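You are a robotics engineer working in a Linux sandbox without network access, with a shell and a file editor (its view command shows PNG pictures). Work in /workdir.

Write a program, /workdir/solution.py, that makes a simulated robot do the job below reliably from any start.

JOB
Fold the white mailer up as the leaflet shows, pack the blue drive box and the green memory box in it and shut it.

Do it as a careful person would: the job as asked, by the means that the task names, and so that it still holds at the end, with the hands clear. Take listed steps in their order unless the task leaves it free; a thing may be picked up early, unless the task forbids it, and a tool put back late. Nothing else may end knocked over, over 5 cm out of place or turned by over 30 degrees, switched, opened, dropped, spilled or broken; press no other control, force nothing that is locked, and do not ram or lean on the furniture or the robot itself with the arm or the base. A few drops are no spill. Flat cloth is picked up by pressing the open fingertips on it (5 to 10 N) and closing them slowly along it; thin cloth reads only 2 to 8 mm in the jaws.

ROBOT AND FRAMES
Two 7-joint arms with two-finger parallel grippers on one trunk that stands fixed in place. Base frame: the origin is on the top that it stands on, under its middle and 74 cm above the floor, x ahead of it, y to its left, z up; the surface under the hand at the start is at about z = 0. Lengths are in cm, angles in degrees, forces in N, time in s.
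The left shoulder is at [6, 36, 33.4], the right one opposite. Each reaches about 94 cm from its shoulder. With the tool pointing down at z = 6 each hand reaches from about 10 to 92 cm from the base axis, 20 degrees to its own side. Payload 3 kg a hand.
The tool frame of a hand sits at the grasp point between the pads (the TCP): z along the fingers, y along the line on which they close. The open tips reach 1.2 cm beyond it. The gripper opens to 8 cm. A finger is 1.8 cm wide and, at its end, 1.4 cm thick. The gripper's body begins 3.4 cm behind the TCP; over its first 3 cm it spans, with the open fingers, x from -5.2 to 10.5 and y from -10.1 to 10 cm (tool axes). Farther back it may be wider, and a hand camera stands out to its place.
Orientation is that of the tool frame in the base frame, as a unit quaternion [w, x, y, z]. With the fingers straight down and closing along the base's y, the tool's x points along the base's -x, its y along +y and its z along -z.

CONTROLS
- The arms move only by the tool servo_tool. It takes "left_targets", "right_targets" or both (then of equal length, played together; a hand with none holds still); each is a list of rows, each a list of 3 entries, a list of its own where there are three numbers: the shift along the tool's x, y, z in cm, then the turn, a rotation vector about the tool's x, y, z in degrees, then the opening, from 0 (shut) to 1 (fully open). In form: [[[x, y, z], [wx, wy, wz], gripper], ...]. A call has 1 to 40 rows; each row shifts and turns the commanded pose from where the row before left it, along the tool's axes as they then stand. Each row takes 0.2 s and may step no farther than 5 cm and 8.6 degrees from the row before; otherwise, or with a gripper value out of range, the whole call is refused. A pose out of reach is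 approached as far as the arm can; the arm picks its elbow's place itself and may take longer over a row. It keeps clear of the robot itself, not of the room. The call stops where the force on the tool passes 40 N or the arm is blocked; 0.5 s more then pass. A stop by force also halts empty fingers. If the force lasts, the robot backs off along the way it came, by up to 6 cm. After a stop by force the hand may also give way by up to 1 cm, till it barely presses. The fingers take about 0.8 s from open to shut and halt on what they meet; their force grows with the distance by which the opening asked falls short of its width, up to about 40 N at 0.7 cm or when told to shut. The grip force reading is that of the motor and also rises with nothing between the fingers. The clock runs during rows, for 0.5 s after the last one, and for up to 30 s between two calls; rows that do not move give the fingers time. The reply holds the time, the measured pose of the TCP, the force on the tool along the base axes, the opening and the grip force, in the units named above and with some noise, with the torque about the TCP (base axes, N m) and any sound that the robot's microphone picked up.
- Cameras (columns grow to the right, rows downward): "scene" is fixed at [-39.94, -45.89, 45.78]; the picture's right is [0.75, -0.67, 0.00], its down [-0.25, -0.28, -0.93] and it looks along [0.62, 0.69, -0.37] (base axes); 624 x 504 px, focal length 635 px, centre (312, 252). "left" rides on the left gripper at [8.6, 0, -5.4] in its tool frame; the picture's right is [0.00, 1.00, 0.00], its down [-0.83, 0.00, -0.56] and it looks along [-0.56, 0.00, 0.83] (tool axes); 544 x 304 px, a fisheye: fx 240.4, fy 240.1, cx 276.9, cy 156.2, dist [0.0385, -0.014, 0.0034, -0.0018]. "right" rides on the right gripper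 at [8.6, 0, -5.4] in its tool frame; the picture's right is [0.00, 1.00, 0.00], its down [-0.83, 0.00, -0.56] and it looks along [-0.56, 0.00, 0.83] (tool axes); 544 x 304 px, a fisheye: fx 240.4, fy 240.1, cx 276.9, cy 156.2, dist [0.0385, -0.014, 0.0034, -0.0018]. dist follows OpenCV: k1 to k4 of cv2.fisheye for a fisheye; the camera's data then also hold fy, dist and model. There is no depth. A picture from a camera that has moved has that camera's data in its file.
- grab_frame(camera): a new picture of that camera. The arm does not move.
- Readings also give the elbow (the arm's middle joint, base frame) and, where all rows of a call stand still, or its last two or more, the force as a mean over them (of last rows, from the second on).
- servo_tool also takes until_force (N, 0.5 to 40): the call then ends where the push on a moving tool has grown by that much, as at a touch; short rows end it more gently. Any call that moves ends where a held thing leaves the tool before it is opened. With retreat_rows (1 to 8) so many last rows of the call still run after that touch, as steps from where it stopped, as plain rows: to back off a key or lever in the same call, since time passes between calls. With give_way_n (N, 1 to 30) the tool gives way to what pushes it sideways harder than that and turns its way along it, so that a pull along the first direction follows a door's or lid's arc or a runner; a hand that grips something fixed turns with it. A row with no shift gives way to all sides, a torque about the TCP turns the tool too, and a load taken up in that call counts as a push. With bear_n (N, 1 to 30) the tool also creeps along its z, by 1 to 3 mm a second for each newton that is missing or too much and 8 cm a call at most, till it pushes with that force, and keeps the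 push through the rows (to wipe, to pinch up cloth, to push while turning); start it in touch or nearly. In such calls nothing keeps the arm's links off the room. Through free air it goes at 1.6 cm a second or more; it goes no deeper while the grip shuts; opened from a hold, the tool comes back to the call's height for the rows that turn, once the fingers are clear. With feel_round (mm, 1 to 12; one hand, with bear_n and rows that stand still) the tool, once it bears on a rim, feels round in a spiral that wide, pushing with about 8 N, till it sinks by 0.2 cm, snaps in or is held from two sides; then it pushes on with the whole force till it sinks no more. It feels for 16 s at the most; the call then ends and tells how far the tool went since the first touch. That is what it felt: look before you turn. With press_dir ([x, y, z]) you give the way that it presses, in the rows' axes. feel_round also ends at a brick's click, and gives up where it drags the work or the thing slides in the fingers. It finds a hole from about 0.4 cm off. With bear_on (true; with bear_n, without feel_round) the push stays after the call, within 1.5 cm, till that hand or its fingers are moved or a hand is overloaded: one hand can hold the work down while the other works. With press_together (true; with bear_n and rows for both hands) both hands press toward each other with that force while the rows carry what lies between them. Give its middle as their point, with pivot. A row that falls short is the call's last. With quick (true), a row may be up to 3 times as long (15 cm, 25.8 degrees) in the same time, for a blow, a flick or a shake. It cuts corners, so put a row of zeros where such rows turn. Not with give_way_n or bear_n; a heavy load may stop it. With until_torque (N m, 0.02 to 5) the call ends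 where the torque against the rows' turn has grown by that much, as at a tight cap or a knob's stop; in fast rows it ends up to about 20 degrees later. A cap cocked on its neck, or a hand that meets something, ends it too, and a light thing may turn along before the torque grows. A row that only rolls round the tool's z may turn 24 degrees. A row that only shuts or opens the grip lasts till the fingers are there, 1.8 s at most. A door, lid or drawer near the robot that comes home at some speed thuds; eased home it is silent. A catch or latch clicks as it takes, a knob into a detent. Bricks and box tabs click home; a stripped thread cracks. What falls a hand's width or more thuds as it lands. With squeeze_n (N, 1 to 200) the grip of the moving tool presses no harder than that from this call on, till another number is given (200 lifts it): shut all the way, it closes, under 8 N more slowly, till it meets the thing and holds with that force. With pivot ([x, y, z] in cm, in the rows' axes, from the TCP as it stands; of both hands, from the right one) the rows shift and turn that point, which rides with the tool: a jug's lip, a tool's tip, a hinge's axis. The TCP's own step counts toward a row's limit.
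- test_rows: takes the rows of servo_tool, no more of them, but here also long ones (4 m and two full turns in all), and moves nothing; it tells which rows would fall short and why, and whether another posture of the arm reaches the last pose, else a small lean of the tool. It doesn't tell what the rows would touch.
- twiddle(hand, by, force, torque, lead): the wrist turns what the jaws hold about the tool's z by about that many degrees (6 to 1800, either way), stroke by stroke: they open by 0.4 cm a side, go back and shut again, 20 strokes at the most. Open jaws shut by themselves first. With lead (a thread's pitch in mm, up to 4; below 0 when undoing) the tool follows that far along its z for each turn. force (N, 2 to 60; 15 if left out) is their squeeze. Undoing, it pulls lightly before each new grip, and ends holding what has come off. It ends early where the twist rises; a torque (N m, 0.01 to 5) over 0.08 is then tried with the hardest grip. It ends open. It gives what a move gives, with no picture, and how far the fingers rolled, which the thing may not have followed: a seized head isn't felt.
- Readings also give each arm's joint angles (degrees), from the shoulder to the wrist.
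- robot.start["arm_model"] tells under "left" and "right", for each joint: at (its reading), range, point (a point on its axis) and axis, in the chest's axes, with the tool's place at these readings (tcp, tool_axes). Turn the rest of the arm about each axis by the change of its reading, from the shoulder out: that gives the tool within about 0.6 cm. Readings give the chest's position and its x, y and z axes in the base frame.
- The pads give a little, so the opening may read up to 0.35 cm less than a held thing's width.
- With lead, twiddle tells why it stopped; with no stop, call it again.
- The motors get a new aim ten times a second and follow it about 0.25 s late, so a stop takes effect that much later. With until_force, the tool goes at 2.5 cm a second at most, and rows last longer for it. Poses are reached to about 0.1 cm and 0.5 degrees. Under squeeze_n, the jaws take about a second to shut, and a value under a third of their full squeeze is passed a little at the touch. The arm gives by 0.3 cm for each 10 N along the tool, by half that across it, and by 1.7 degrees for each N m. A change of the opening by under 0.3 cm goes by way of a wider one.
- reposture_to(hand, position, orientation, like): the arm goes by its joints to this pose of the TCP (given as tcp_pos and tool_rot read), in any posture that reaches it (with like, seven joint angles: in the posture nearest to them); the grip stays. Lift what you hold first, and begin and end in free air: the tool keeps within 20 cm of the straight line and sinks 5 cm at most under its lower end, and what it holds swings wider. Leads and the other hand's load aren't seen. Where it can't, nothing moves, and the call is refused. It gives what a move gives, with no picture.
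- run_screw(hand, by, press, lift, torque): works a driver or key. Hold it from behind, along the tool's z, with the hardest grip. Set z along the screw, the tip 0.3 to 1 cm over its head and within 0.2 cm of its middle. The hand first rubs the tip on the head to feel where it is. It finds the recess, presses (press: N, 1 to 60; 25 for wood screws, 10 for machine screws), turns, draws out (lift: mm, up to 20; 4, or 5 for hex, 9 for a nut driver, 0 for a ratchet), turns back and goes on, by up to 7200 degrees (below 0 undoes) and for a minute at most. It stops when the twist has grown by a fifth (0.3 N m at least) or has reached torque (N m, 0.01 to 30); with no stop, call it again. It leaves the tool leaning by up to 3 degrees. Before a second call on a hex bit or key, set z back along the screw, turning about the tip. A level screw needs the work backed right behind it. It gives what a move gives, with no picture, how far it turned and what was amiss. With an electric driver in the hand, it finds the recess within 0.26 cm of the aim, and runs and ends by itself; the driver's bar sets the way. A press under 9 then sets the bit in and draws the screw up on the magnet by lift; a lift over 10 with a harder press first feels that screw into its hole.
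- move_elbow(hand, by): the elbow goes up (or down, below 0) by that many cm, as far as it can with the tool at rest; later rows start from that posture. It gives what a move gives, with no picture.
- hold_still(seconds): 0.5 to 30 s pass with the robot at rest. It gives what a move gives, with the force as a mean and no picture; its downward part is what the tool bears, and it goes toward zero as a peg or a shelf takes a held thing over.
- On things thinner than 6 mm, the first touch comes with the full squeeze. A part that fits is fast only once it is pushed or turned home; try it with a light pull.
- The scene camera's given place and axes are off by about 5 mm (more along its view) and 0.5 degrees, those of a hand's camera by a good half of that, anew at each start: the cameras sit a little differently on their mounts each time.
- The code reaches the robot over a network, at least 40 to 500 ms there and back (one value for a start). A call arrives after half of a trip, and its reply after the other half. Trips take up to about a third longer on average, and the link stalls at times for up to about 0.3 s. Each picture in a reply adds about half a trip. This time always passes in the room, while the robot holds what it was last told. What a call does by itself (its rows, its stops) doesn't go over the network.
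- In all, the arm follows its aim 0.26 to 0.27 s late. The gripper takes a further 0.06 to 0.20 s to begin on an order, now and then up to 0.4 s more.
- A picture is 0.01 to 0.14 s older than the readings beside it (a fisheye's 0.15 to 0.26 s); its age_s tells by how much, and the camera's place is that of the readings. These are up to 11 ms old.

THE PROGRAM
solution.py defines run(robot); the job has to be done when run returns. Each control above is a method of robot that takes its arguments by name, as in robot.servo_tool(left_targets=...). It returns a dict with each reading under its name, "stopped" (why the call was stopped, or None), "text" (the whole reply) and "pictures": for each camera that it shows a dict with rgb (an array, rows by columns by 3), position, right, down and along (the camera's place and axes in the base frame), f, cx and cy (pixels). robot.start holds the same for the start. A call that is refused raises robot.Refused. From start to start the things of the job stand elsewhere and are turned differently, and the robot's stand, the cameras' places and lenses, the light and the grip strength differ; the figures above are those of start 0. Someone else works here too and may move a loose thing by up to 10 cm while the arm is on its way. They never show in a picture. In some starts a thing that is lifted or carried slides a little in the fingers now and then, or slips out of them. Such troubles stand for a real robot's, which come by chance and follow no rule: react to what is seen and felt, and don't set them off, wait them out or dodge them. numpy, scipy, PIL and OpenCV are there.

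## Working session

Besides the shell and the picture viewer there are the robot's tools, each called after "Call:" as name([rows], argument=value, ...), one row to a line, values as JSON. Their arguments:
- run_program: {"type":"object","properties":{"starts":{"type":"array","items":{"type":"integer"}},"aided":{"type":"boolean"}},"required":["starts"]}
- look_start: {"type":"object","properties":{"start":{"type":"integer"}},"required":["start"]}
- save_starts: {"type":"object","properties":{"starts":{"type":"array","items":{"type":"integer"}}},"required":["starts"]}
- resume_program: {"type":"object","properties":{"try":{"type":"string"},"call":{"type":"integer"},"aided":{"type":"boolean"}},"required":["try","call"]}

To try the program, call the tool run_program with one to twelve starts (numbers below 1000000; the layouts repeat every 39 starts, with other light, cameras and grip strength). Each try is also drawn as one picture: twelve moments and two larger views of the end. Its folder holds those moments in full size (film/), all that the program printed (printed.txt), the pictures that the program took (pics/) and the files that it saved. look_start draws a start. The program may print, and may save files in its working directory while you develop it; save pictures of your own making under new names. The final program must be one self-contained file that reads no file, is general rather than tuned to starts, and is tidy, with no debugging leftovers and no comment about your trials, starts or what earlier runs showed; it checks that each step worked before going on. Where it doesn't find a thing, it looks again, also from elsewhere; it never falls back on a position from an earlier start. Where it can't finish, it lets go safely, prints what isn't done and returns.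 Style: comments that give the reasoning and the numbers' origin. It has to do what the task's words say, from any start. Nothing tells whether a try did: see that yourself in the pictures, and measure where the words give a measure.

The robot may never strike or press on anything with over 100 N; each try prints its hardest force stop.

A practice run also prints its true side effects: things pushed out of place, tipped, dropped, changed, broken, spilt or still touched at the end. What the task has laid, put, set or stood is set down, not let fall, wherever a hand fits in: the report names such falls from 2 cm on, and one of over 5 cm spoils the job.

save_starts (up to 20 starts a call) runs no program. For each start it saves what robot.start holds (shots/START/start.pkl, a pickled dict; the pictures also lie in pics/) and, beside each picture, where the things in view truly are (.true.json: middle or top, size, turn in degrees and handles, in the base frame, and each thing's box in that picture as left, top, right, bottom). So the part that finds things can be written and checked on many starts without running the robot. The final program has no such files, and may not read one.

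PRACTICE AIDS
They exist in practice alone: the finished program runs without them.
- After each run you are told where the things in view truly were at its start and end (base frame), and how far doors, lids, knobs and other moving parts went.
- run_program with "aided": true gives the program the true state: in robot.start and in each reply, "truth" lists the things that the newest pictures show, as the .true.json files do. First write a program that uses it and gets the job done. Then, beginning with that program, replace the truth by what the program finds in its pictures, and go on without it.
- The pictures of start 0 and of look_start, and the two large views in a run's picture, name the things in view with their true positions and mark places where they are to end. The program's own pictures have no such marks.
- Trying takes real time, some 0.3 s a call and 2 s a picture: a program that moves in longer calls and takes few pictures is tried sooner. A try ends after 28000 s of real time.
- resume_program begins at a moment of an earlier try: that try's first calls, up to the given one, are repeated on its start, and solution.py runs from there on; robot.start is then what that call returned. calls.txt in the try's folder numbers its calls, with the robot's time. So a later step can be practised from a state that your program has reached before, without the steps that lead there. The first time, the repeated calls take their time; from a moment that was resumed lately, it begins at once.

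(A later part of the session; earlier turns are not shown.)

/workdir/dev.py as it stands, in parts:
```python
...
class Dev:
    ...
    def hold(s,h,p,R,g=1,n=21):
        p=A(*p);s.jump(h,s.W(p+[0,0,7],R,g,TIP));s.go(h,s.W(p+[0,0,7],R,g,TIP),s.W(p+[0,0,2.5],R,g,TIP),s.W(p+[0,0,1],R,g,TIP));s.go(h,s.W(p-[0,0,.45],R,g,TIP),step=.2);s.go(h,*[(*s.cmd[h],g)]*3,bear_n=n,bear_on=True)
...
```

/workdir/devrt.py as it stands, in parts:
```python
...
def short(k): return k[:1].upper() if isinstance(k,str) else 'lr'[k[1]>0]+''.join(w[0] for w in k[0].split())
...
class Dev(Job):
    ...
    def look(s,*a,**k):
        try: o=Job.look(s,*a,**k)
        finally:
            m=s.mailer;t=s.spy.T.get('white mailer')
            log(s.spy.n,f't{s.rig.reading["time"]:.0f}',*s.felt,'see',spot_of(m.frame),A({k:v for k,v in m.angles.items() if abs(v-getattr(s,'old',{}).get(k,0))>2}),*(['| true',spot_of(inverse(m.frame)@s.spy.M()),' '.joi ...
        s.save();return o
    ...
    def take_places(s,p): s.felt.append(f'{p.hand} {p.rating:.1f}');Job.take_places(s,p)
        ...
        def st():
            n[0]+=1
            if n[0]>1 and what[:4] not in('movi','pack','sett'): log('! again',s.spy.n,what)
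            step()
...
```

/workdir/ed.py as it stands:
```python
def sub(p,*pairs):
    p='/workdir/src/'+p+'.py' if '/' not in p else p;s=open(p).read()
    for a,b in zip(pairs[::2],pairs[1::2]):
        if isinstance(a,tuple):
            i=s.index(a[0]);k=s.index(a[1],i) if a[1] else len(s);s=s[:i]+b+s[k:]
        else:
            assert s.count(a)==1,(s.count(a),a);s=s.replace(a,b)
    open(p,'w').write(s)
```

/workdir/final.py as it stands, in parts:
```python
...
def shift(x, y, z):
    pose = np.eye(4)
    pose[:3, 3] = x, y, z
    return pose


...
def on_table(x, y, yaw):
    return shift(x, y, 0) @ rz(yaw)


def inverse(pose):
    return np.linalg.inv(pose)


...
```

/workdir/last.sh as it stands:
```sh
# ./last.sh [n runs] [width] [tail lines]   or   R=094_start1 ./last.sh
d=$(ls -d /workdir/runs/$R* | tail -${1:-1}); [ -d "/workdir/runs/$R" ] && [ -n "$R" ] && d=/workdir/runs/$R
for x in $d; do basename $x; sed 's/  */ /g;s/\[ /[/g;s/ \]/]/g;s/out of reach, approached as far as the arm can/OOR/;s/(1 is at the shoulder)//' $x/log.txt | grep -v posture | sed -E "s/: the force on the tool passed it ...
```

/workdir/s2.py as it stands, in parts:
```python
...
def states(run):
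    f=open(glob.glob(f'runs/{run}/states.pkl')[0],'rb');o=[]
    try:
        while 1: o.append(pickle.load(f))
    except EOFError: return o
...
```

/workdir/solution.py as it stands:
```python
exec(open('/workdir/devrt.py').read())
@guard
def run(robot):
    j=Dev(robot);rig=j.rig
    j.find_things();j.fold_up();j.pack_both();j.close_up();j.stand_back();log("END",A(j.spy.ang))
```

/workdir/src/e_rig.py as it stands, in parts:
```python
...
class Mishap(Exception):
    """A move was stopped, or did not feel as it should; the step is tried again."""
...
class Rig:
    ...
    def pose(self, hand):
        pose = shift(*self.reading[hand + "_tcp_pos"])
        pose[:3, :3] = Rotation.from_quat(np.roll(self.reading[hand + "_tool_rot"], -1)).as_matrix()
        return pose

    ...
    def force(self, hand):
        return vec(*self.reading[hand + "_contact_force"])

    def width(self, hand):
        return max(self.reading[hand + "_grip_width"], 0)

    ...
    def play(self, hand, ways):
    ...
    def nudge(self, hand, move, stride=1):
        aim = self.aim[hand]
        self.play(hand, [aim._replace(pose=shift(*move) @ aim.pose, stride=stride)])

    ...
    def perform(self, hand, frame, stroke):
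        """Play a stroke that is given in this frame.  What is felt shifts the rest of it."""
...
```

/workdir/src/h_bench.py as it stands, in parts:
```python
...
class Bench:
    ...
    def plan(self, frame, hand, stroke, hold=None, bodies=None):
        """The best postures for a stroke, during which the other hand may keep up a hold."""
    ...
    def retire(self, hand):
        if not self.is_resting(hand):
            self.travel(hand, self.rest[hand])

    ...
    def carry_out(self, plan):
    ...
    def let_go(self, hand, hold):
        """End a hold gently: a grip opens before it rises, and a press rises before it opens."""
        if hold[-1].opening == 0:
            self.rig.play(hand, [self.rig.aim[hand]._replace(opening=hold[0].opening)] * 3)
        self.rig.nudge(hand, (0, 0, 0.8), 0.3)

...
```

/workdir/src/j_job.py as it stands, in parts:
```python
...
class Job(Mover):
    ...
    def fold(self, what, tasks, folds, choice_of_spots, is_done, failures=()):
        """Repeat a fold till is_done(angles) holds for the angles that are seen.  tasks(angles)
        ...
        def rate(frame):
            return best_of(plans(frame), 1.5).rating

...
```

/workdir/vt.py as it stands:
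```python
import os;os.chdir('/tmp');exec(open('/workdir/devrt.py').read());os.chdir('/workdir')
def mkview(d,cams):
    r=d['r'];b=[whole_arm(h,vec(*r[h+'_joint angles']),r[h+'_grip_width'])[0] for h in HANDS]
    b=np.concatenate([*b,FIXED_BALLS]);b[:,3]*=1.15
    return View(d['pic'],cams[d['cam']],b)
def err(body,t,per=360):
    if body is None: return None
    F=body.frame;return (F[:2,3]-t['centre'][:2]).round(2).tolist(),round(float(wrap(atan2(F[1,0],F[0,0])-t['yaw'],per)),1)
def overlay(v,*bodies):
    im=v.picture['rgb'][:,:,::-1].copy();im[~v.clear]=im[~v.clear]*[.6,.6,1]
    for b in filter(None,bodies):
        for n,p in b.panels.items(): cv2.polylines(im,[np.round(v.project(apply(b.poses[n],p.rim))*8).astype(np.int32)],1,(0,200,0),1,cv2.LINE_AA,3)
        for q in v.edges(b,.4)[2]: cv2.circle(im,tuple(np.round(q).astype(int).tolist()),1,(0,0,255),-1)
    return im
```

View /tmp/a.png

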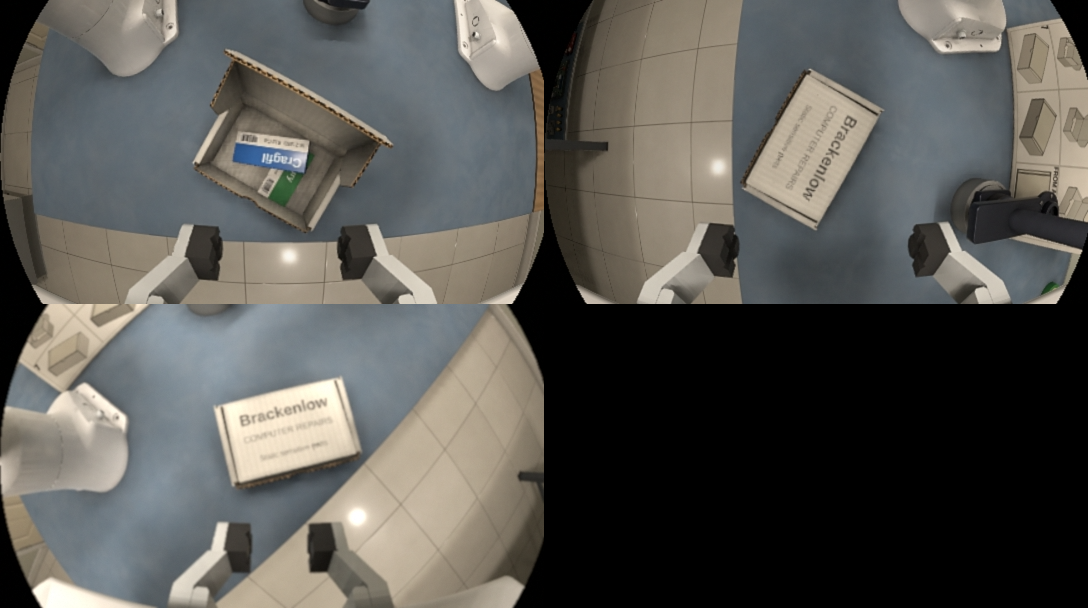

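```bash
cd /workdir && cat devrt.py | head -150; cat src/i_move.py | sed -n 1,150p
```

```text
"""development runtime: loads src/*.py into one namespace and adds logging"""
import glob,time,pickle,os
for _f in sorted(glob.glob(os.environ.get('SRC','/workdir/src')+'/*.py')): exec(compile(open(_f).read(),_f,'exec'))
np.set_printoptions(precision=1,suppress=True,linewidth=200)
LOG=open('log.txt','w');ST=open('states.pkl','wb')
def log(*a): print(*a,file=LOG,flush=True)
SH={'back wall':'back','front wall':'front','lid':'lid','tuck flap':'tuck'}
for _s,_n in((1,'right'),(-1,'left')):
    for _a,_b in(('back ear',)*2,('front ear',)*2,('inner wall','inner'),('outer wall','outer'),('wall top','top'),('lid wing','wing')): SH[f'{_n} {_a}']=(_b,_s)
def short(k): return k[:1].upper() if isinstance(k,str) else 'lr'[k[1]>0]+''.join(w[0] for w in k[0].split())
class Spy:
    N=0
    def __init__(s,robot,n=0):
        s.r=robot;s.start=robot.start;s.Refused=robot.Refused;s.n=n;s.T={};s.ang={};s.last=s.start
        if 'left_tcp_pos' not in s.start: s.start=s.hold_still(seconds=.5)
        s.note(s.start)
    def note(s,r):
        for t in r.get('truth',[]):
            s.T[t['name']]=t
            if 'now' in t: s.ang[SH[t['name'][13:]]]=t['now']
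    def M(s): t=s.T['white mailer'];return on_table(*t['centre'][:2],t['yaw'])
    def __getattr__(s,name):
        def f(**kw):
            try: r=getattr(s.r,name)(**kw)
            except s.Refused as e: log('  REFUSED',str(e)[:60],*([kw['hand'],s.last[kw['hand']+'_joint angles'],np.round(kw['like']).tolist(),s.last[OTHER[kw['hand']]+'_joint angles']] if 'like' in kw else []));raise
            s.n+=1;Spy.N=s.n;s.note(r)
            if name=='grab_frame':
                pickle.dump(dict(pic=r['pictures'][kw['camera']],cam=kw['camera'],r={k:v for k,v in s.last.items() if k!='pictures'},T=dict(s.T),ang=dict(s.ang)),open(f'pic{s.n:03d}.pkl','wb'))
            elif 'left_tcp_pos' in r:
                s.last=r;pickle.dump({'n':s.n,**{k:v for k,v in r.items() if k!='pictures'}},ST);ST.flush()
                if name=='reposture_to' and np.abs(vec(*kw['like'])-r[kw['hand']+'_joint angles']).max()>8: log('  posture',vec(*kw['like']),r[kw['hand']+'_joint angles'])
                for l in r['text'].split('\n'):
                    if not l.startswith(('time','left_','right_','chest','left joints allow','right joints allow','stops so far','hardest press')): log(f'  {s.n}>>',l[:130])
            return r
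        return f
def A(d): return ' '.join(f'{short(k)}{v:.0f}' for k,v in d.items() if abs(v)>2.5)
class Dev(Job):
    def __init__(s,robot,n=0):
        s.spy=Spy(robot,n);Job.__init__(s,Rig(s.spy));s.verbose=False
        rig=s.rig;feel=rig.feel
        def f(h,d,F):
            o=feel(h,d,F);s.felt.append(f'{h[0]}{F:.0f}:{o@d:.2f}');return o
        rig.feel=f;s.felt=[]
    def show(s,tag='',hs=HANDS):
        M=s.mailer.frame;I=inverse(M);r=s.rig;t=s.spy.T.get('white mailer')
        log(s.spy.n,tag,*[f'{h[0]}:{(I@r.pose(h)@shift(0,0,TIP))[:3,3]} F{(r.force(h)@M[:3,:3]).round()} w{r.width(h):.1f}' for h in hs if r.pose(h)[2,3]<26],*([spot_of(I@s.spy.M()) if norm(spot_of(I@s.spy.M())/(1,1,4))>.4 else '',f"tilt{t['tilt']}" if t['tilt'] else '',s.delta()] if t else []))
    def once(s): s.attempt=lambda w,step,done,look,tries=1: Job.attempt(s,w,step,done,look,tries)
    def delta(s):
        o=vars(s).setdefault('shown',dict(s.mailer.angles));d={k:v for k,v in s.spy.ang.items() if abs(v-o[k])>2.5};o.update(d);return ' '.join(f'{short(k)}{v:.0f}' for k,v in d.items())
    def look(s,*a,**k):
        try: o=Job.look(s,*a,**k)
        finally:
            m=s.mailer;t=s.spy.T.get('white mailer')
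            log(s.spy.n,f't{s.rig.reading["time"]:.0f}',*s.felt,'see',spot_of(m.frame),A({k:v for k,v in m.angles.items() if abs(v-getattr(s,'old',{}).get(k,0))>2}),*(['| true',spot_of(inverse(m.frame)@s.spy.M()),' '.join(f'{short(k)}{v:.0f}' for k,v in s.spy.ang.items() if abs(v-m.angles[k])>3.5)] if t else []));s.felt=[];s.old=m.angles
        s.save();return o
    def save(s): pickle.dump(dict(cams={h:vars(c) for h,c in s.cameras.items()},m=(s.mailer.frame,s.mailer.angles),boxes={c:b.frame for c,b in s.boxes.items()},fs=s.rig.full_squeeze,rest={k:v for k,v in vars(s).items() if k in('table','free','fixed','packed','zone')}),open(f'job{s.spy.n}.pkl','wb'))
    def load(s,f):
        d=pickle.load(open(f,'rb'));vars(s).update(d['rest']);s.mailer=Body(BLANK,*d['m']);s.boxes={c:Body(BOXES[c],F) for c,F in d['boxes'].items()};s.old=s.mailer.angles
        if s.rig: s.rig.full_squeeze=d.get("fs",42)
        for h in HANDS: vars(s.cameras[h]).update(d['cams'][h])
    def find_things(s): Job.find_things(s);s.save();log(s.spy.n,'found',*[spot_of(b.frame).round() for b in(s.mailer,*s.boxes.values())])
    def take_places(s,p): s.felt.append(f'{p.hand} {p.rating:.1f}');Job.take_places(s,p)
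    def transfer(s,c,p):
        log(s.spy.n,'<transfer',c,p.taking.hand,f'{p.rating:.1f} tilt{acos(-p.taking.stroke[0].pose[2,2]):.0f}',spot_of(p.taking.frame).round(),spot_of(p.putting.frame).round());Job.transfer(s,c,p)
    def draw_out(s,c): log(s.spy.n,'<drag',c,spot_of(s.boxes[c].frame).round());Job.draw_out(s,c)
    def attempt(s,what,step,*a,**k):
        n=[0]
        def st():
            n[0]+=1
            if n[0]>1 and what[:4] not in('movi','pack','sett'): log('! again',s.spy.n,what)
            step()
        Job.attempt(s,what,st,*a,**k)
    def trace(s,every=3):
        "log after every few waypoints"
        rig=s.rig;play=Rig.play.__get__(rig)
        def f(h,ways):
            if len(ways)==1: return play(h,ways)
            cut=[k for k in range(1,len(ways)) if ways[k].opening!=ways[k-1].opening or not np.allclose(ways[k].pose,ways[k-1].pose)][every-1::every]
            for a,b in zip([0]+cut,cut+[len(ways)]):
                play(h,ways[a:b])
                if ways: s.show(f'w{b-1} o{rig.force(OTHER[h])[2]:.0f}',[h])
        rig.play=f if every else play
def resume(robot,run,n):
    j=Dev(robot,n);j.load(glob.glob(f'/workdir/runs/{run}/job{n}.pkl')[0]);return j
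def guard(f):
    def run(robot):
        global print
        import traceback,builtins
        print=lambda *a,**k: builtins.print(*a,**k) if k else log('!',Spy.N,*[str(x)[:110] for x in a])
        try: f(robot)
        except Exception as e: log('CRASH',repr(e),[(x.name,x.lineno) for x in traceback.extract_tb(e.__traceback__)[-5:]])
    return run
def roll_test(j,side,dx=0,dy=0,every=0):
    a=j.mailer.angles;F=j.mailer.frame
    hold=hold_walls(-1,a['back'],a['front']) if side==1 else hold_front(1,a['front'])
    st=[w._replace(pose=shift(dx*side,dy,0)@w.pose) for w in roll_side(side,a['outer',side],a['top',side])]
    p=j.plan_fold(F,[Task(side,st,hold)],[{'back':84,'front':84}])
    feel=j.rig.feel
    def f(h,d,N):
        o=feel(h,d,N);j.show(f'feel{N} c{j.rig.clicks}',[h]);return o
    j.rig.feel=f
    if every: j.trace(every)
    j.carry_out(p);j.show('end')
def spoil_roll():
    "the first roll is made without its lock"
    real=roll_side;n=[0]
    def f(side,o,t):
        s=real(side,o,t)
        if t<35:
            k=next(i for i,w in enumerate(s) if w.squeeze==200);s=s[:k+3]+s[k+2:k+3]*100+s[-4:]
        return s
    globals()['roll_side']=f
# ---------------------------------------------------------------- moving the work

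MIDDLE, MEAN_RADIUS = vec(0, 5.5, 0), 13  # of the blank's area, which decide how it slides


def spot_of(frame):
    return vec(frame[0, 3], frame[1, 3], atan2(frame[1, 0], frame[0, 0]))


def way_to(frame, spot):
    """From a frame on the table to a spot (x, y, yaw), turning the short way."""
    way = spot - spot_of(frame)
    return vec(way[0], way[1], wrap(way[2]))


def frames_along(frame, spots):
    frames = [frame]
    for spot in spots:
        start, way = spot_of(frames[-1]), way_to(frames[-1], spot)
        count = int(max(norm(way[:2]) / 4, abs(way[2]) / 12)) + 1
        frames += [on_table(*start + way * k / count) for k in range(1, count + 1)]
    return frames


def slide(point, move):
    """How the flat blank moves when this point of it is taken along by a fingertip."""
    motion = np.eye(4)
    for _ in range(10):
        lever = motion[:3, :3] @ (point - MIDDLE)
        angle = np.degrees(np.cross(lever, move / 10)[2] / (MEAN_RADIUS ** 2 + lever @ lever))
        motion = shift(*move / 10) @ motion @ shift(*point) @ rz(angle) @ shift(*-point)
    return motion


def flights(hand, start, end):
    """Ways for a load from one pose to another, on arcs round the shoulder.  (reposture_to often
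    refuses a loaded hand, and would swing the load high and wide.)"""
    def polar(pose, point=(0, 0, 0)):
        x, y, z = apply(pose, point) - foot
        return np.hypot(x, y), atan2(y, x), z

    foot, wrist = SHOULDER * MIRROR[hand] * (1, 1, 0), (0, 0, -HAND_LENGTH)
    rotation = step_between(start, end)[1]
    long_way = -np.copysign(360, start[2, :3] @ rotation)
    for rise, bulge, spin in product((2, 8, 18), (0, -5, 5, -10), (0, long_way)):
        ways = []
        for t, (radius, bearing, z) in zip(np.linspace(0, 1, 11), np.linspace(polar(start), polar(end), 11)):
            pose = rz(spin * t) @ start @ turn(rotation * t)
            radius += bulge * sin(180 * t)
            pose[:3, 3] = foot + (radius * cos(bearing), radius * sin(bearing), z + rise * sin(180 * t))
            # Close to the shoulder the hand leans, so that its wrist stays 31 cm out.
            lean = np.clip(3 * (31 - polar(pose, wrist)[0]), 0, 45 * abs(sin(180 * t)))
            pose[:3, :3] = (rz(bearing) @ ry(lean) @ rz(-bearing) @ pose)[:3, :3]
            ways.append(Way(pose, 0, 2))
        yield ways


class Transfer(NamedTuple):
    """A plan for taking a box, carrying it and putting it down."""
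    rating: float
    taking: Plan
    flight: list
    putting: Plan


class Mover(Bench):
    """Brings the mailer and the boxes to other places."""

    def table_round(self, frame, points):
        """How much bare table there is round these points."""
        return distance_from(~self.free)[footprint(apply(frame, points), 0)].min() - 0.7

    def is_on_table(self, frame, points):
        return self.table_round(frame, points) > 0.5

    def room_for(self, mailer):
        """Free space round the mailer.  Flat card slides under the robot's feet."""
        points = mailer.points()
        raised = np.insert(points[points[:, 2] > 0.8], 3, 0, 1)
        return min(self.fixed.query(points, distance_upper_bound=5)[0].min(),
                   gap(raised, FIXED_BALLS) if len(raised) else 5)

    def slides(self, spot):
        """Ways to bring the flat blank nearer to the spot: its motion, and strokes that make it."""
        frame = self.mailer.frame
        for x, y in [(0, y) for y in (-8, -3, 1, 3.5, 5.5, 8, 11, 15, 20, 24)] + [
                (x, y) for x in (-6, 6) for y in (3, 5.5, 8)] + [(-15, 2), (15, 2)]:
            point = vec(x, y, CARD)
            move = apply(inverse(frame) @ on_table(*spot), point) - point
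            if self.is_on_table(frame, [point, point + 1.2 * move]):
                yield slide(point, move), [drag(point, rz(yaw) @ attitude(1, 0, lean, 15), move)
                                           for lean in (14, -14, 32, -32) for yaw in range(0, 360, 90)]
        angle = np.clip(way_to(frame, spot)[2], -30, 30)
        s = np.copysign(1, angle)
        for point, push in (((18, -4.9 * s), (0, s)), ((-18, 4.9 * s), (0, -s)),
                            ((7.15 * s, 23.8), (-s, 0)), ((12.55 * s, 17.5), (-s, 0))):
            # Pushed on a far edge, it turns about a point on the other side of its middle.
            point, push = vec(*point, 0), vec(*push, 0)
            lever = np.cross(push, np.cross(point - MIDDLE, push))
            pivot = shift(*MIDDLE - lever * MEAN_RADIUS ** 2 / (lever @ lever))
            motions = [pivot @ rz(a) @ inverse(pivot) for a in np.linspace(0, angle, 5)]
            path = [point - 2.2 * push] + [apply(motion, point - 1.1 * push) for motion in motions]
            heading = atan2(push[1], push[0]) + angle / 2
            if abs(angle) > 4 and self.is_on_table(frame, path):
                yield motions[-1], [shove(path, rz(heading) @ attitude(1, swivel, 6, 3))
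                                    for swivel in (0, 180)]

    def slide_plans(self, spot):
        def rest_of_way(option):
            way = way_to(frame @ option[0], spot)
            return norm(way[:2]) + 3 * abs(way[2])  # a shift is more easily made than a turn

        frame = self.mailer.frame
        least_room = min(self.room_for(self.mailer), self.room_for(self.mailer.at(on_table(*spot))), 1) - 0.3
        for motion, strokes in sorted(self.slides(spot), key=rest_of_way):
            if (rest_of_way([motion]) < rest_of_way([np.eye(4)]) - 0.4
                    and self.room_for(self.mailer.at(frame @ motion)) > least_room):
                plan = best_of(self.plan(frame, hand, stroke) for stroke in strokes for hand in HANDS)
                yield plan.rating, plan, frames_along(frame, [spot_of(frame @ motion)])

    def carry_plans(self, spot):
        frame, angles = self.mailer.frame, self.mailer.angles
        frames, detour = frames_along(frame, [spot]), vec(0, 0, 0)
        for k in range(1, len(frames) - 1):  # bend the way round whatever stands near it
            detour = max((detour + (x, y, 0) for x, y in product(range(-2, 3), repeat=2)),
                         key=lambda d: min(self.room_for(self.mailer.at(shift(*d) @ frames[k])), 2.5)
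                         - norm(d) / 20)
            frames[k] = shift(*detour) @ frames[k]
        if angles["inner", 1] > 45:
            grips = [take_front(-2.5 * np.copysign(1, side * lean), attitude(side, 0, lean), angles["front"])
                     for lean in (0, 15, -15) for side in (1, -1)]
            grips += [take_side(side, 8) for side in (1, -1)
                      if angles["inner", side] > 45 > angles["wing", side]]
        else:
            grips = [take_ear(side, end, angles[wall], pitch, swivel)
                     for pitch, swivel, (wall, end), side in product(
                         (20, 0, -20), (-90, 90), (("front", -1), ("back", 1)), (1, -1))
                     if angles[wall + " ear", side] > 70
                     and (pitch >= 0 or wall == "front" or angles["back"] < 10)]
        for share in (1, 0.7, 0.4):
            part = frames[:max(round(share * len(frames)), 2)]
            plan = best_of(self.plan(frame, hand, carry(grip, inverse(frame) @ part[1:]))
                           for grip in grips for hand in HANDS)
            yield plan.rating, plan, part

    def plan_move(self, spot):
        """One stroke that brings the mailer nearer to the spot, and the frames it goes through."""
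        has_handle = any(self.mailer.angles["back ear", side] > 70 for side in (1, -1))
        best = best_of((self.carry_plans if has_handle else self.slide_plans)(spot), enough=1)
        if best[0] < -0.5:
```

```bash
cd /workdir && cat > t2.py <<'E'
from s2 import *
def lock(run,side=1):
    S=states(run);R=Rig.__new__(Rig);on=0
    for r in S:
        T={t['name']:t for t in r.get('truth',[])}
        ang={SH[n[13:]]:t['now'] for n,t in T.items() if 'now' in t and n.startswith('white')}
        if 'white mailer' not in T or ('inner',side) not in ang: continue
        if ang['inner',side]>55 and on<14:
            t=T['white mailer'];I=inverse(on_table(*t['centre'][:2],t['yaw']));R.reading=r;h='left' if side==1 else 'right'
            print(r['n'],np.array2string((I@R.pose(h)@shift(0,0,TIP))[:3,3],precision=2),(R.force(h)@I[:3,:3].T).round(),f'w{R.width(h):.2f}',' '.join(f'{short(k)}{ang.get(k,0):.1f}' for k in ['front','back',('front ear',side),('back ear',side),('outer',side),('top',side),('inner',side)]),t['tilt'],t['centre'][2],r['text'].count('click'),(r['stopped'] or '')[:10]);on+=1
            if 'click' in r['text'] and on<12: on=12
for s in (1018,1019,1020,1021): print(s);lock(f'114_start{s}')
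E
python3 t2.py
```

```text
1018
180 [ 7.94 -0.07  2.43] [ 6. -1.  4.] w1.89 F0.0 B91.1 rfe90.0 rbe90.0 ro90.4 rt83.2 ri81.2 0 0.2 0 stopped in
181 [ 8.07 -0.09  2.43] [ 6. -2.  5.] w1.76 F0.0 B91.1 rfe90.1 rbe90.0 ro90.4 rt79.5 ri86.9 0 0.2 0 
182 [ 8.56 -0.07  2.46] [2. 3. 5.] w0.88 F0.0 B91.3 rfe89.8 rbe89.8 ro90.3 rt70.3 ri109.8 0 0.2 0 
183 [ 8.42 -0.1   2.28] [-2. -0.  1.] w1.22 F0.0 B91.4 rfe89.5 rbe89.5 ro89.7 rt69.7 ri106.2 0 0.2 0 
184 [ 8.49 -0.14  1.91] [ 5.  1. 18.] w0.91 F0.0 B91.4 rfe89.6 rbe89.6 ro90.1 rt69.5 ri110.6 0 0.2 0 
185 [ 8.58 -0.17  1.8 ] [ 6.  1. 17.] w0.91 F0.0 B91.4 rfe89.6 rbe89.5 ro90.0 rt69.4 ri110.6 0 0.2 0 
186 [ 8.58 -0.17  1.79] [ 8. -1. 24.] w0.91 F0.0 B91.4 rfe89.5 rbe89.5 ro90.0 rt69.4 ri110.6 0 0.2 0 
187 [ 8.51 -0.15  1.76] [ 7.  1. 25.] w1.24 F0.0 B91.5 rfe89.5 rbe89.5 ro89.9 rt69.7 ri109.1 0 0.2 0 
188 [ 8.55 -0.13  2.24] [ 1. -1. -0.] w0.91 F0.0 B91.4 rfe89.7 rbe89.6 ro90.1 rt67.2 ri112.7 0 0.2 0 
189 [ 8.46 -0.12  2.19] [-3.  0. -0.] w1.23 F0.0 B91.4 rfe89.5 rbe89.5 ro89.7 rt69.6 ri107.2 0 0.2 0 
190 [ 8.53 -0.12  1.92] [ 9. -1. 20.] w0.94 F0.0 B91.4 rfe89.6 rbe89.6 ro90.1 rt69.5 ri110.6 0 0.2 0 
191 [ 8.41 -0.17  1.79] [ 1. -0.  3.] w1.23 F83.9 B90.2 rfe89.5 rbe89.5 ro89.7 rt69.7 ri107.2 0 0.2 0 stopped in
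192 [ 8.43 -0.18  1.79] [0. 1. 3.] w1.23 F0.0 B91.4 rfe89.5 rbe89.5 ro89.8 rt69.6 ri107.2 0 0.2 0 
193 [ 8.43 -0.08  1.77] [-1.  2. 14.] w1.21 F0.0 B91.5 rfe89.5 rbe89.5 ro89.7 rt70.3 ri106.5 0 0.2 0 
1019Traceback (most recent call last):
  File "/workdir/t2.py", line 12, in <module>
    for s in (1018,1019,1020,1021): print(s);lock(f'114_start{s}')
                                             ~~~~^^^^^^^^^^^^^^^^^
  File "/workdir/t2.py", line 3, in lock
    S=states(run);R=Rig.__new__(Rig);on=0
  File "/workdir/s2.py", line 32, in states
    f=open(glob.glob(f'runs/{run}/states.pkl')[0],'rb');o=[]
           ~~~~~~~~~~~~~~~~~~~~~~~~~~~~~~~~~~~^^^
IndexError: list index out of range
```

```bash
cd /workdir && ls -d runs/114* runs/11[0-3]* runs/10[5-9]* | tr '\n' ' '; cat > t2.py <<'E'
from s2 import *
def lock(run,side=1,full=True):
    S=states(run);R=Rig.__new__(Rig);on=0;o=[]
    for r in S:
        T={t['name']:t for t in r.get('truth',[])}
        ang={SH[n[13:]]:t['now'] for n,t in T.items() if 'now' in t and n.startswith('white')}
        if 'white mailer' not in T or ('inner',side) not in ang: continue
        if ang['inner',side]>55 and on<14:
            t=T['white mailer'];I=inverse(on_table(*t['centre'][:2],t['yaw']));R.reading=r;h='left' if side==1 else 'right'
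            o.append(' '.join(map(str,(r['n'],np.array2string((I@R.pose(h)@shift(0,0,TIP))[:3,3],precision=2),(R.force(h)@I[:3,:3].T).round(),f'w{R.width(h):.2f}',' '.join(f'{short(k)}{ang.get(k,0):.1f}' for k in ['back',('outer',side),('top',side),('inner',side)]),r['text'].count('click'),(r['stopped'] or '')[:10]))));on+=1
            if 'click' in r['text'] and on<13: on=13
    print(run,side,*o,sep='\n')
if __name__=='__main__':
  for s in (1020,1022,1027,1029): lock(f'114_start{s}')
E
python3 t2.py
```

```text
runs/105_start1003 runs/105_start1004 runs/105_start1007 runs/106_start1004 runs/106_start1007 runs/106_start1012 runs/106_start1013 runs/106_start1014 runs/106_start1015 runs/106_start1016 runs/106_start1017 runs/106_start1018 runs/106_start1019 runs/106_start1020 runs/106_start1021 runs/107_start1014 runs/108_start1007 runs/109_start1021 runs/110_start1021 runs/111_start1021 runs/112_start1021 runs/113_start1021 runs/114_start1018 runs/114_start1022 runs/114_start1023 runs/114_start1024 runs/114_start1025 runs/114_start1026 runs/114_start1027 runs/114_start1028 runs/114_start1029 runs/114_start1030 runs/114_start1031 runs/114_start1032 Traceback (most recent call last):
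  File "/workdir/t2.py", line 14, in <module>
    for s in (1020,1022,1027,1029): lock(f'114_start{s}')
                                    ~~~~^^^^^^^^^^^^^^^^^
  File "/workdir/t2.py", line 3, in lock
    S=states(run);R=Rig.__new__(Rig);on=0;o=[]
  File "/workdir/s2.py", line 32, in states
    f=open(glob.glob(f'runs/{run}/states.pkl')[0],'rb');o=[]
           ~~~~~~~~~~~~~~~~~~~~~~~~~~~~~~~~~~~^^^
IndexError: list index out of range
```

```bash
cd /workdir && sed -i 's/(1020,1022,1027,1029)/(1022,1023,1024,1027,1029)/' t2.py && cp t2.py t6.py && python3 t2.py
```

```text
114_start1022
1
185 [ 8.49 -0.4   2.47] [1. 2. 1.] w0.90 B0.0 ro90.1 rt69.8 ri110.3 0 stopped in
186 [ 8.48 -0.41  2.47] [3. 1. 3.] w0.90 B0.0 ro90.3 rt69.6 ri110.5 0 
187 [ 8.48 -0.41  2.47] [ 5. -1.  4.] w0.90 B0.0 ro90.0 rt69.3 ri110.8 0 
188 [ 8.34 -0.37  2.35] [ 0. -1.  3.] w1.23 B0.0 ro89.6 rt70.0 ri105.5 0 
189 [ 8.45 -0.33  2.06] [ 9. -1. 20.] w0.95 B0.0 ro90.4 rt80.8 ri99.6 2 
190 [ 8.3  -0.26  1.59] [ 2.  0. 12.] w1.26 B89.0 ro89.9 rt86.9 ri93.5 0 
114_start1023
1
164 [ 8.56 -0.16  2.65] [ 3. -0.  7.] w0.91 B0.0 ro90.0 rt70.6 ri109.5 0 
165 [ 8.54 -0.18  2.36] [ 0. -0.  0.] w1.22 B0.0 ro89.7 rt76.3 ri102.8 0 
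166 [ 8.52 -0.18  2.3 ] [ 9.  3. 25.] w0.96 B0.0 ro90.4 rt80.0 ri100.3 2 
167 [ 8.42 -0.19  1.59] [ 0. -2.  6.] w1.25 B90.3 ro90.0 rt87.3 ri92.0 0 
114_start1024
1
171 [ 8.52 -0.28  2.56] [2. 0. 2.] w0.91 B0.0 ro90.0 rt73.4 ri106.8 0 
172 [ 8.42 -0.27  2.33] [-1. -1. -0.] w1.76 B0.0 ro89.6 rt77.3 ri101.8 0 
173 [ 8.49 -0.29  1.76] [ 5.  0. 13.] w0.96 B88.0 ro90.3 rt81.6 ri98.8 2 
174 [ 8.51 -0.31  1.66] [ 5.  3. 15.] w0.95 B88.0 ro90.2 rt81.8 ri98.6 0 
114_start1027
1
173 [ 8.52 -0.17  2.55] [3. 1. 7.] w0.92 B0.0 ro90.0 rt70.9 ri109.2 0 
174 [ 8.42 -0.25  2.27] [1. 1. 0.] w1.23 B0.0 ro89.7 rt77.2 ri101.9 0 
175 [ 8.48 -0.26  2.15] [13.  0. 21.] w0.94 B0.0 ro90.4 rt79.9 ri100.5 2 
176 [ 8.31 -0.21  1.62] [ 4.  1. 10.] w1.35 B88.6 ro90.1 rt82.9 ri96.4 0 
114_start1029
1
163 [ 8.5  -0.4   2.39] [ 3. -1.  4.] w0.90 B0.0 ro90.3 rt72.3 ri107.8 0 stopped in
164 [ 8.5  -0.38  2.38] [ 4. -0.  6.] w0.91 B0.0 ro90.3 rt72.9 ri107.3 0 
165 [ 8.48 -0.3   2.39] [-6. -0.  4.] w0.91 B0.0 ro89.8 rt72.9 ri107.2 0 
166 [ 8.69 -0.26  2.18] [-4. -1. -2.] w1.29 B89.4 ro89.8 rt76.3 ri103.9 0 
167 [ 8.46 -0.36  2.11] [ 1.  1. 20.] w0.93 B0.0 ro89.9 rt80.7 ri99.7 2 
168 [ 8.52 -0.32  1.65] [-2. -0. 10.] w1.22 B89.7 ro89.5 rt83.9 ri95.4 0 
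```

```bash
cd /workdir && cat > t2.py <<'E'
from s2 import *
for d in sorted(glob.glob('runs/*')):
    run=os.path.basename(d)
    if int(run[:3])<85 or not os.path.exists(d+'/states.pkl'): continue
    try: S=states(run)
    except Exception: continue
    B=[];F=[];n=0;ck=None;w=None
    for r in S:
        ang={SH[t['name'][13:]]:t['now'] for t in r.get('truth',[]) if 'now' in t and t['name'].startswith('white')}
        if ang.get(('inner',1),0)>70 and ck is None and n<25:
            n+=1
            if n==1: w=r['right_grip_width']
            if 'back' in ang: B.append(ang['back'])
            if 'front' in ang: F.append(ang['front'])
            if 'click' in r['text']: ck=n
    if n and w<1: print(run[:3],run[9:],'B',B and round(np.median(B),1),'F',F and round(np.median(F),1),'ck',ck,end=' | ')
E
python3 t2.py
```

```text
094 1 B 88.4 F 86.9 ck 3 | 094 10 B 89.0 F 85.2 ck 2 | 094 3 B 89.1 F 89.0 ck 2 | 095 0 B 88.0 F 87.4 ck 3 | 095 1 B [] F 85.4 ck 2 | 095 2 B 89.1 F 88.4 ck 3 | 095 26 B [] F 88.2 ck 2 | 098 11 B 12.2 F 15.9 ck None | 098 32 B 85.2 F 81.3 ck None | 098 5 B [] F 89.4 ck 3 | 098 6 B [] F 88.9 ck 2 | 098 7 B [] F 87.1 ck 2 | 098 9 B 91.4 F 87.4 ck None | 099 11 B 91.2 F 87.1 ck 5 | 099 4 B 89.3 F 86.7 ck 9 | 099 8 B [] F 84.6 ck 6 | 099 9 B 88.7 F 86.1 ck 7 | 100 12 B 89.6 F 86.9 ck 2 | 100 13 B 87.6 F 87.8 ck 2 | 100 14 B [] F 88.2 ck 2 | 100 15 B [] F 85.2 ck 2 | 100 16 B [] F 88.2 ck 2 | 100 17 B [] F 88.8 ck 2 | 100 18 B [] F 86.2 ck 2 | 100 19 B [] F 87.5 ck 3 | 102 20 B 88.9 F 88.4 ck 2 | 102 21 B 91.3 F 87.5 ck 7 | 102 22 B 85.9 F 86.1 ck 2 | 102 23 B 88.9 F [] ck 1 | 102 24 B 87.6 F 88.1 ck 2 | 102 25 B [] F 88.8 ck 2 | 102 27 B 86.3 F 86.6 ck 4 | 102 28 B [] F 85.7 ck 2 | 103 1 B [] F 86.9 ck 2 | 103 21 B 87.8 F 87.7 ck 4 | 103 29 B 89.8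 F 87.0 ck 2 | 103 30 B [] F 88.0 ck 2 | 103 31 B [] F 88.0 ck 4 | 103 32 B 85.3 F 87.0 ck 8 | 103 33 B 88.1 F 86.4 ck 2 | 103 34 B 89.6 F 89.0 ck 2 | 103 35 B 88.6 F 88.7 ck 2 | 103 36 B 87.2 F 88.1 ck 2 | 103 37 B 89.7 F 89.1 ck 2 | 103 38 B 89.8 F 88.5 ck 2 | 105 1003 B [] F 87.1 ck 2 | 105 1004 B 89.2 F 86.2 ck 2 | 106 1004 B 88.2 F 87.8 ck 3 | 106 1007 B 86.9 F 91.4 ck None | 106 1012 B 88.1 F 87.6 ck 2 | 106 1013 B [] F 85.2 ck 1 | 106 1014 B 89.2 F 86.9 ck 5 | 106 1015 B [] F 87.2 ck 2 | 106 1016 B [] F 87.2 ck 2 | 106 1017 B 89.8 F 88.4 ck 2 | 106 1018 B [] F 87.6 ck 2 | 106 1019 B 88.7 F 85.0 ck 2 | 106 1020 B 87.1 F 87.6 ck 2 | 106 1021 B 87.9 F 85.7 ck 2 | 109 1021 B 90.5 F 87.3 ck 5 | 110 1021 B 90.1 F 87.2 ck 4 | 111 1021 B [] F 91.5 ck None | 112 1021 B [] F 91.1 ck 4 | 113 1021 B 91.3 F 91.3 ck 12 | 114 1018 B 91.4 F 85.8 ck None | 114 1022 B [] F 84.3 ck 5 | 114 1023 B [] F 85.6 ck 3 | 114 1024 B 88.0 F 86.2 ck 3 | 114 1025 B 87.0 F 85.5 ck 3 | 114 1026 B [] F 87.0 ck 3 | 114 1027 B [] F 86.7 ck 3 | 114 1028 B 88.5 F 87.2 ck 4 | 114 1029 B 89.4 F 85.8 ck 5 | 114 1030 B [] F 88.5 ck 3 | 114 1031 B 89.0 F 87.9 ck 3 | 114 1032 B [] F 88.0 ck 3 | 
```

```bash
cd /workdir && cat > t3.py <<'E'
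from ed import sub
sub('e_rig','''    spare: bool = False  # left out once two tabs have clicked home
''','''    spare: bool = False  # left out once two tabs have clicked home
    alone: bool = False  # whether the other hand ends its hold here
''')
sub('g_strokes','''    stroke += [at(3.7, 4, 4.2, 0, 0.5), at(3.7, 2.3, 4.2, 0, 0.5)]
''','''    # Walls that are held in would wedge the strip between them, so they are let go once it is down.
    stroke += [at(3.7, 4, 4.2, 0, 0.5), at(3.7, 2.3, 4.2, 0, 0.5), at(3.7, 2.3, 4.2, 0, alone=True)]
''','np.linspace((drawn, front), (90, 90), 17)','np.linspace((drawn, front), (89, 90), 17)','at(90, 90, -0.55','at(89, 90, -0.55')
sub('h_bench',('''    def carry_out(self, plan):''','''    def let_go('''),'''    def carry_out(self, plan):
        holder, frame = OTHER[plan.hand], plan.frame
        helped = list(takewhile(lambda way: not way.alone, plan.stroke))
        self.take_places(plan)
        self.is_cut_short = True
        if plan.hold:
            self.rig.perform(holder, frame, plan.hold)
        self.rig.perform(plan.hand, frame, helped)
        self.is_cut_short = False
        if plan.hold:
            self.let_go(holder, plan.hold)
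            self.rig.play(holder, [Way(frame @ plan.hold[0].pose, self.rig.aim[holder].opening)])
            if len(helped) < len(plan.stroke):
                self.rig.perform(plan.hand, frame, plan.stroke[len(helped):])
            self.retire(holder)

''','''                self.rig.nudge(hand, -5 * self.rig.pose(hand)[:3, 2] + (0, 0, 2))
''','''                self.rig.nudge(hand, (0, 0, 2), 0.5)
                self.rig.nudge(hand, -5 * self.rig.pose(hand)[:3, 2])
''','''        self.rest, self.surveys = {}, 0
''','''        self.rest, self.surveys, self.is_cut_short = {}, 0, False
''')
sub('i_move','if angles["inner", 1] > 45:','if angles["inner", 1] > 75:','angles["inner", side] > 45 > angles["wing", side]','angles["inner", side] > 75 and angles["wing", side] < 45','''if angles[wall + " ear", side] > 70
''','''if angles[wall + " ear", side] > 70 and angles["top", side] < 20
''')
sub('j_job','''        if rate(self.mailer.frame) < 1.5:
''','''        # With its lid down, there is nothing to carry it by.
        if self.mailer.angles["lid"] < 25 and rate(self.mailer.frame) < 1.5:
''','''            self.look([folds[-1], *failures] if failures else [{}], () if failures else folds[-1])
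''','''            unsure = folds[-1] if len(folds[-1]) < 3 else ()  # more creases would hide each other
            self.look([folds[-1], *failures] if failures else [{}], unsure)
''',('''        self.fold("shutting the lid"''','''    def find_things'''),'''        # From above, a lid that is ajar by under 10 degrees looks shut; so the stroke counts too.
        failures = [self.mailer.angles] + [{"lid": angle, "tuck": 60} for angle in (5, 30, 55)]
        self.fold("shutting the lid", tasks, [{"lid": 50}, {"lid": 96, "tuck": 84}], FOR_LID,
                  lambda angles: angles["lid"] > 88 and angles["tuck"] > 60 and not self.is_cut_short,
                  failures)

''',('''gives ways to make it, and the last''','''        def plan_at'''),'''gives ways to make it, the last of `folds` is what should stay of it, and `failures` are
        states so unlike that one that they have to be looked for on their own."""
''')
E
python3 t3.py && cat mk.sh && ./mk.sh 114_start1018 171 'j.look()
j.side(1);j.side(-1)' && cat solution.py
```

```text
# ./mk.sh 'code'  (fresh start)   or   ./mk.sh RUN CALL 'code'  (resume); code goes into run(), j = job
if [ $# -eq 1 ]; then H="j=Dev(robot)"; C="$1"; else H="j=resume(robot,'$1',$2)"; C="$3"; fi
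printf "exec(open('/workdir/devrt.py').read())\n@guard\ndef run(robot):\n    %s;rig=j.rig\n" "$H" > /workdir/solution.py; echo "$C" | sed 's/^/    /' >> /workdir/solution.py
exec(open('/workdir/devrt.py').read())
@guard
def run(robot):
    j=resume(robot,'114_start1018',171);rig=j.rig
    j.look()
    j.side(1);j.side(-1)
```

Call:
resume_program(try="114_start1018", call=171, aided=true)

```text
start 1018: the program ran to its end; ended at 763 s after 95 calls; force stops 0; side effects: none; picture: runs/115_start1018/film.png
truly, at the start (base frame, cm): white mailer middle [8.1, -15.8, 0.2], turned -90.0 degrees; blue drive box middle [23.2, 14.7, 0.8], turned 58.0 degrees; white mailer inside top [8.5, -15.8, 0.3], turned -90.0 degrees; green memory box middle [25.0, -37.7, 0.8], turned 111.0 degrees; mailer leaflet middle [52.1, -8.4, 13.3], turned -91.0 degrees; white mailer tuck flap middle [32.4, -15.9, 0.2], turned to -0.0 degrees (shut 90.0, open 0.0)
truly, at the end (base frame, cm): white mailer middle [26.4, 5.3, 0.2], turned 95.0 degrees; blue drive box middle [35.0, 22.9, 0.8], turned -90.0 degrees; white mailer inside top [26.0, 5.3, 0.3], turned 95.0 degrees; green memory box middle [40.8, -36.1, 0.8], turned 45.0 degrees; white mailer tuck flap middle [18.6, 4.7, 19.0], turned to -0.0 degrees (shut 90.0, open 0.0); white mailer lid middle [19.6, 4.8, 11.2], turned to -0.0 degrees (shut 90.0, open 0.0); white mailer right lid wing middle [18.8, 14.6, 11.3], turned to 0.2 degrees (shut 90.0, open 0.0); white mailer right wall top middle [25.6, 13.8, 6.1], turned to 79.5 degrees (shut 90.0, open 0.0); white mailer left lid wing middle [20.4, -5.1, 11.3], turned to 0.6 degrees (shut 90.0, open 0.0); white mailer right inner wall middle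 [25.7, 13.4, 3.3], turned to 99.7 degrees (shut 90.0, open 0.0); white mailer left wall top middle [27.1, -3.2, 6.1], turned to 81.8 degrees (shut 90.0, open 0.0); white mailer right outer wall middle [25.6, 14.2, 3.1], turned to 89.5 degrees (shut 90.0, open 0.0); white mailer back wall middle [20.6, 4.8, 3.1], turned to 82.8 degrees (shut 90.0, open 0.0); white mailer front wall middle [32.1, 5.8, 3.1], turned to 82.8 degrees (shut 90.0, open 0.0); white mailer left inner wall middle [27.0, -2.8, 3.3], turned to 97.4 degrees (shut 90.0, open 0.0); white mailer left back ear middle [23.7, -3.4, 3.2], turned to 89.7 degrees (shut 90.0, open 0.0)
truly, parts that move: white mailer tuck flap turns from 90 (shut) to 0 (open) degrees: -0 at the start, -0 to -0 on the way, -0 at the end; white mailer right lid wing turns from 90 (shut) to 0 (open) degrees: 0 at the start, 0 to 0.3 on the way, 0.2 at the end; white mailer right back ear turns from 90 (shut) to 0 (open) degrees: 0 at the start, 0 to 142.8 on the way, 89.4 at the end; white mailer right inner wall turns from 90 (shut) to 0 (open) degrees: 0 at the start, 0 to 111.2 on the way, 99.7 at the end; white mailer left inner wall turns from 90 (shut) to 0 (open) degrees: 0 at the start, 0 to 109.8 on the way, 97.4 at the end; white mailer left wall top turns from 90 (shut) to 0 (open) degrees: 0 at the start, -0.6 to 87.6 on the way, 81.8 at the end; white mailer left back ear turns from 90 (shut) to 0 (open) degrees: 0 at the start, 0 to 144.2 on the way, 89.7 at the end; white mailer left lid wing turns from 90 (shut) to 0 (open) degrees: 0 at the start, -6.6 to 6.2 on the way, 0.6 at the end
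```

```bash
cd /workdir && R=115_start1018 ./last.sh 1 170; python3 -c "
from t6 import *
lock('115_start1018',1);lock('115_start1018',-1)"
cat >> devrt.py <<'E'
def cut_once(name,k):
    "the first stroke of this kind is broken off after k waypoints"
    real=globals()[name];perf=Rig.perform;st=[1]
    def f(*a):
        s=real(*a);s[k]=s[k]._replace(stride=s[k].stride+1e-4);return s
    def p(rig,h,F,s):
        i=[i for i,w in enumerate(s) if abs(w.stride*100%1-.01)<1e-3]
        if i and st: st.pop();perf(rig,h,F,s[:i[0]+1]);raise Mishap('forced')
        perf(rig,h,F,s)
    globals()[name]=f;Rig.perform=p
E
./mk.sh 114_start1026 305 'j.look()
cut_once("shut_lid",6);j.shut();j.stand_back();j.look()'
```

```text
115_start1018
173 t516 see [27.1 -10. 100.7] | 
 194>> heard: click, click
200 t591 L2.2 l22:0.32 l24:0.43 see [26.6 -10.1 96.3] F84 B84 ro90 rt90 ri90 | lbe80 ri100 rt80
200 <transfer blue L2.6 tilt0 [36. 20. 86.] [35. 23. 90.]
217 t636 L2.7 L2.9 see [26.7 5. 94.7] | lbe80 ri100 rt80
238 t694 R2.6 r15:0.36 see [26.5 5.3 95.] lo28 | true [0.1 -0.3 0.] lbe80 lo22 lt5 ri100 rt80
 260>> heard: click, click
266 t762 R2.2 r22:0.46 see [26.2 5.2 94.6] lo90 lt90 li90 | lt82 ri100 rt80 li97
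115_start1018
1
184 [ 8.55 -0.22  2.32] [ 4. -0.  1.] w0.93 B81.9 ro90.4 rt68.8 ri111.2 0 
185 [ 8.33 -0.15  2.35] [3. 1. 4.] w1.33 B81.9 ro90.3 rt69.0 ri106.1 0 
186 [ 8.46 -0.28  1.78] [ 7. -0. 11.] w1.00 B81.9 ro90.4 rt69.8 ri110.2 0 
187 [ 8.45 -0.27  1.76] [11.  1. 22.] w0.99 B82.1 ro90.4 rt70.1 ri109.9 0 
188 [ 8.3  -0.16  1.71] [10.  1. 23.] w1.38 B82.4 ro90.4 rt75.9 ri103.2 0 
189 [8.48 0.08 2.23] [3. 1. 0.] w0.93 B82.5 ro90.3 rt76.0 ri104.3 0 
190 [ 8.4  -0.01  2.23] [ 3.  0. -0.] w1.26 B82.5 ro90.2 rt75.3 ri103.8 0 
191 [ 8.49 -0.07  2.03] [ 9.  2. 18.] w1.00 B82.4 ro90.4 rt75.9 ri104.4 0 
192 [ 8.46 -0.11  1.89] [ 8.  2. 19.] w0.99 B82.4 ro90.4 rt76.5 ri103.8 0 
193 [ 8.42 -0.09  1.7 ] [ 4.  1. 15.] w1.28 B82.6 ro90.3 rt76.6 ri102.5 0 
194 [ 8.4  -0.08  1.66] [ 6.  0. 19.] w1.30 B82.8 ro90.3 rt79.5 ri99.7 2 
195 [ 8.37 -0.09  1.65] [ 7.  1. 26.] w1.33 B82.9 ro90.4 rt79.9 ri99.7 0 
115_start1018
-1
251 [-7.42 -0.34  2.34] [ 1. -0.  1.] w4.18 B82.7 lo88.2 lt85.4 li59.8 0 
252 [-7.  -0.4  2.3] [-0.  0.  1.] w4.20 B82.7 lo88.1 lt84.7 li57.1 0 
253 [-7.  -0.4  2.3] [ 0. -1.  0.] w4.20 B82.7 lo88.1 lt84.7 li57.0 0 
254 [-7.   -0.29  2.29] [ 0. -0.  2.] w4.22 B82.7 lo88.1 lt84.8 li57.0 0 
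255 [-7.   -0.28  2.29] [-1. -1.  1.] w4.22 B82.7 lo88.1 lt84.8 li57.0 0 
256 [-8.48 -0.34  2.39] [ 0. -0.  0.] w0.92 B82.7 lo89.9 lt70.3 li109.8 0 
257 [-8.38 -0.36  2.31] [-0. -0.  1.] w1.38 B82.7 lo89.6 lt71.1 li102.8 0 
258 [-8.57 -0.38  1.89] [ 1.  2. 12.] w0.95 B82.7 lo89.7 lt77.7 li102.6 0 
259 [-8.55 -0.41  1.68] [-0.  0. 17.] w0.95 B82.7 lo89.6 lt78.8 li101.6 0 
260 [-8.55 -0.41  1.65] [-2.  3. 24.] w0.95 B82.7 lo89.6 lt80.2 li100.1 2 
261 [-8.48 -0.4   1.64] [-1.  0. 26.] w1.17 B82.8 lo89.9 lt81.5 li97.7 0 
```

Call:
resume_program(try="114_start1026", call=305, aided=true)

```text
start 1026: the program ran to its end; ended at 1052 s after 85 calls; force stops 4, the hardest at 52 N; side effects: none; picture: runs/116_start1026/film.png
truly, at the start (base frame, cm): white mailer middle [20.7, -6.6, 0.2], turned 72.0 degrees; blue drive box middle [27.0, -35.5, 0.8], turned -1.0 degrees; white mailer inside top [20.4, -6.5, 0.3], turned 72.0 degrees; green memory box middle [10.0, 19.1, 0.8], turned 103.0 degrees; white mailer right front ear middle [31.9, 1.1, 0.2], turned to -0.0 degrees (shut 90.0, open 0.0); white mailer right inner wall middle [26.5, 10.8, 0.2], turned to 0.0 degrees (shut 90.0, open 0.0); white mailer right wall top middle [25.5, 7.7, 0.2], turned to 0.0 degrees (shut 90.0, open 0.0); white mailer front wall middle [28.6, -9.2, 0.2], turned to 0.0 degrees (shut 90.0, open 0.0); white mailer right outer wall middle [24.4, 4.6, 0.2], turned to -0.0 degrees (shut 90.0, open 0.0)
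truly, at the end (base frame, cm): white mailer lid middle [28.7, -10.0, 6.6], turned to 85.9 degrees (shut 90.0, open 0.0); white mailer right wall top middle [33.2, -2.7, 6.1], turned to 89.3 degrees (shut 90.0, open 0.0); white mailer right lid wing middle [32.7, -3.3, 4.5], turned to 89.7 degrees (shut 90.0, open 0.0); white mailer tuck flap middle [33.5, -12.6, 4.6], turned to 90.7 degrees (shut 90.0, open 0.0); white mailer left wall top middle [25.0, -17.7, 6.1], turned to 85.4 degrees (shut 90.0, open 0.0); white mailer back wall middle [24.2, -7.5, 3.1], turned to 87.9 degrees (shut 90.0, open 0.0); white mailer right inner wall middle [33.0, -3.0, 3.2], turned to 90.0 degrees (shut 90.0, open 0.0); white mailer right outer wall middle [33.3, -2.4, 3.1], turned to 89.5 degrees (shut 90.0, open 0.0); white mailer front wall middle [34.1, -12.9, 3.1], turned to 83.8 degrees (shut 90.0, open 0.0); white mailer left inner wall middle [25.2, -17.3, 3.2], turned to 93.9 degrees (shut 90.0, open 0.0); white mailer left outer wall middle [24.8, -17.9, 3.1], turned to 89.5 degrees (shut 90.0, open 0.0)
truly, parts that move: white mailer right front ear turns from 90 (shut) to 0 (open) degrees: -0 at the start, -0 to 143 on the way, 89.4 at the end; white mailer right inner wall turns from 90 (shut) to 0 (open) degrees: 0 at the start, 0 to 108.3 on the way, 90 at the end; white mailer right wall top turns from 90 (shut) to 0 (open) degrees: 0 at the start, 0 to 98.7 on the way, 89.3 at the end; white mailer front wall turns from 90 (shut) to 0 (open) degrees: 0 at the start, 0 to 87.1 on the way, 83.8 at the end; white mailer right outer wall turns from 90 (shut) to 0 (open) degrees: -0 at the start, -0 to 90.5 on the way, 89.5 at the end; white mailer left front ear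 turns from 90 (shut) to 0 (open) degrees: -0 at the start, -0 to 145.7 on the way, 89.4 at the end; white mailer left inner wall turns from 90 (shut) to 0 (open) degrees: 0 at the start, 0 to 110.2 on the way, 93.9 at the end; white mailer right back ear turns from 90 (shut) to 0 (open) degrees: 0 at the start, 0 to 141.7 on the way, 89.4 at the end
```

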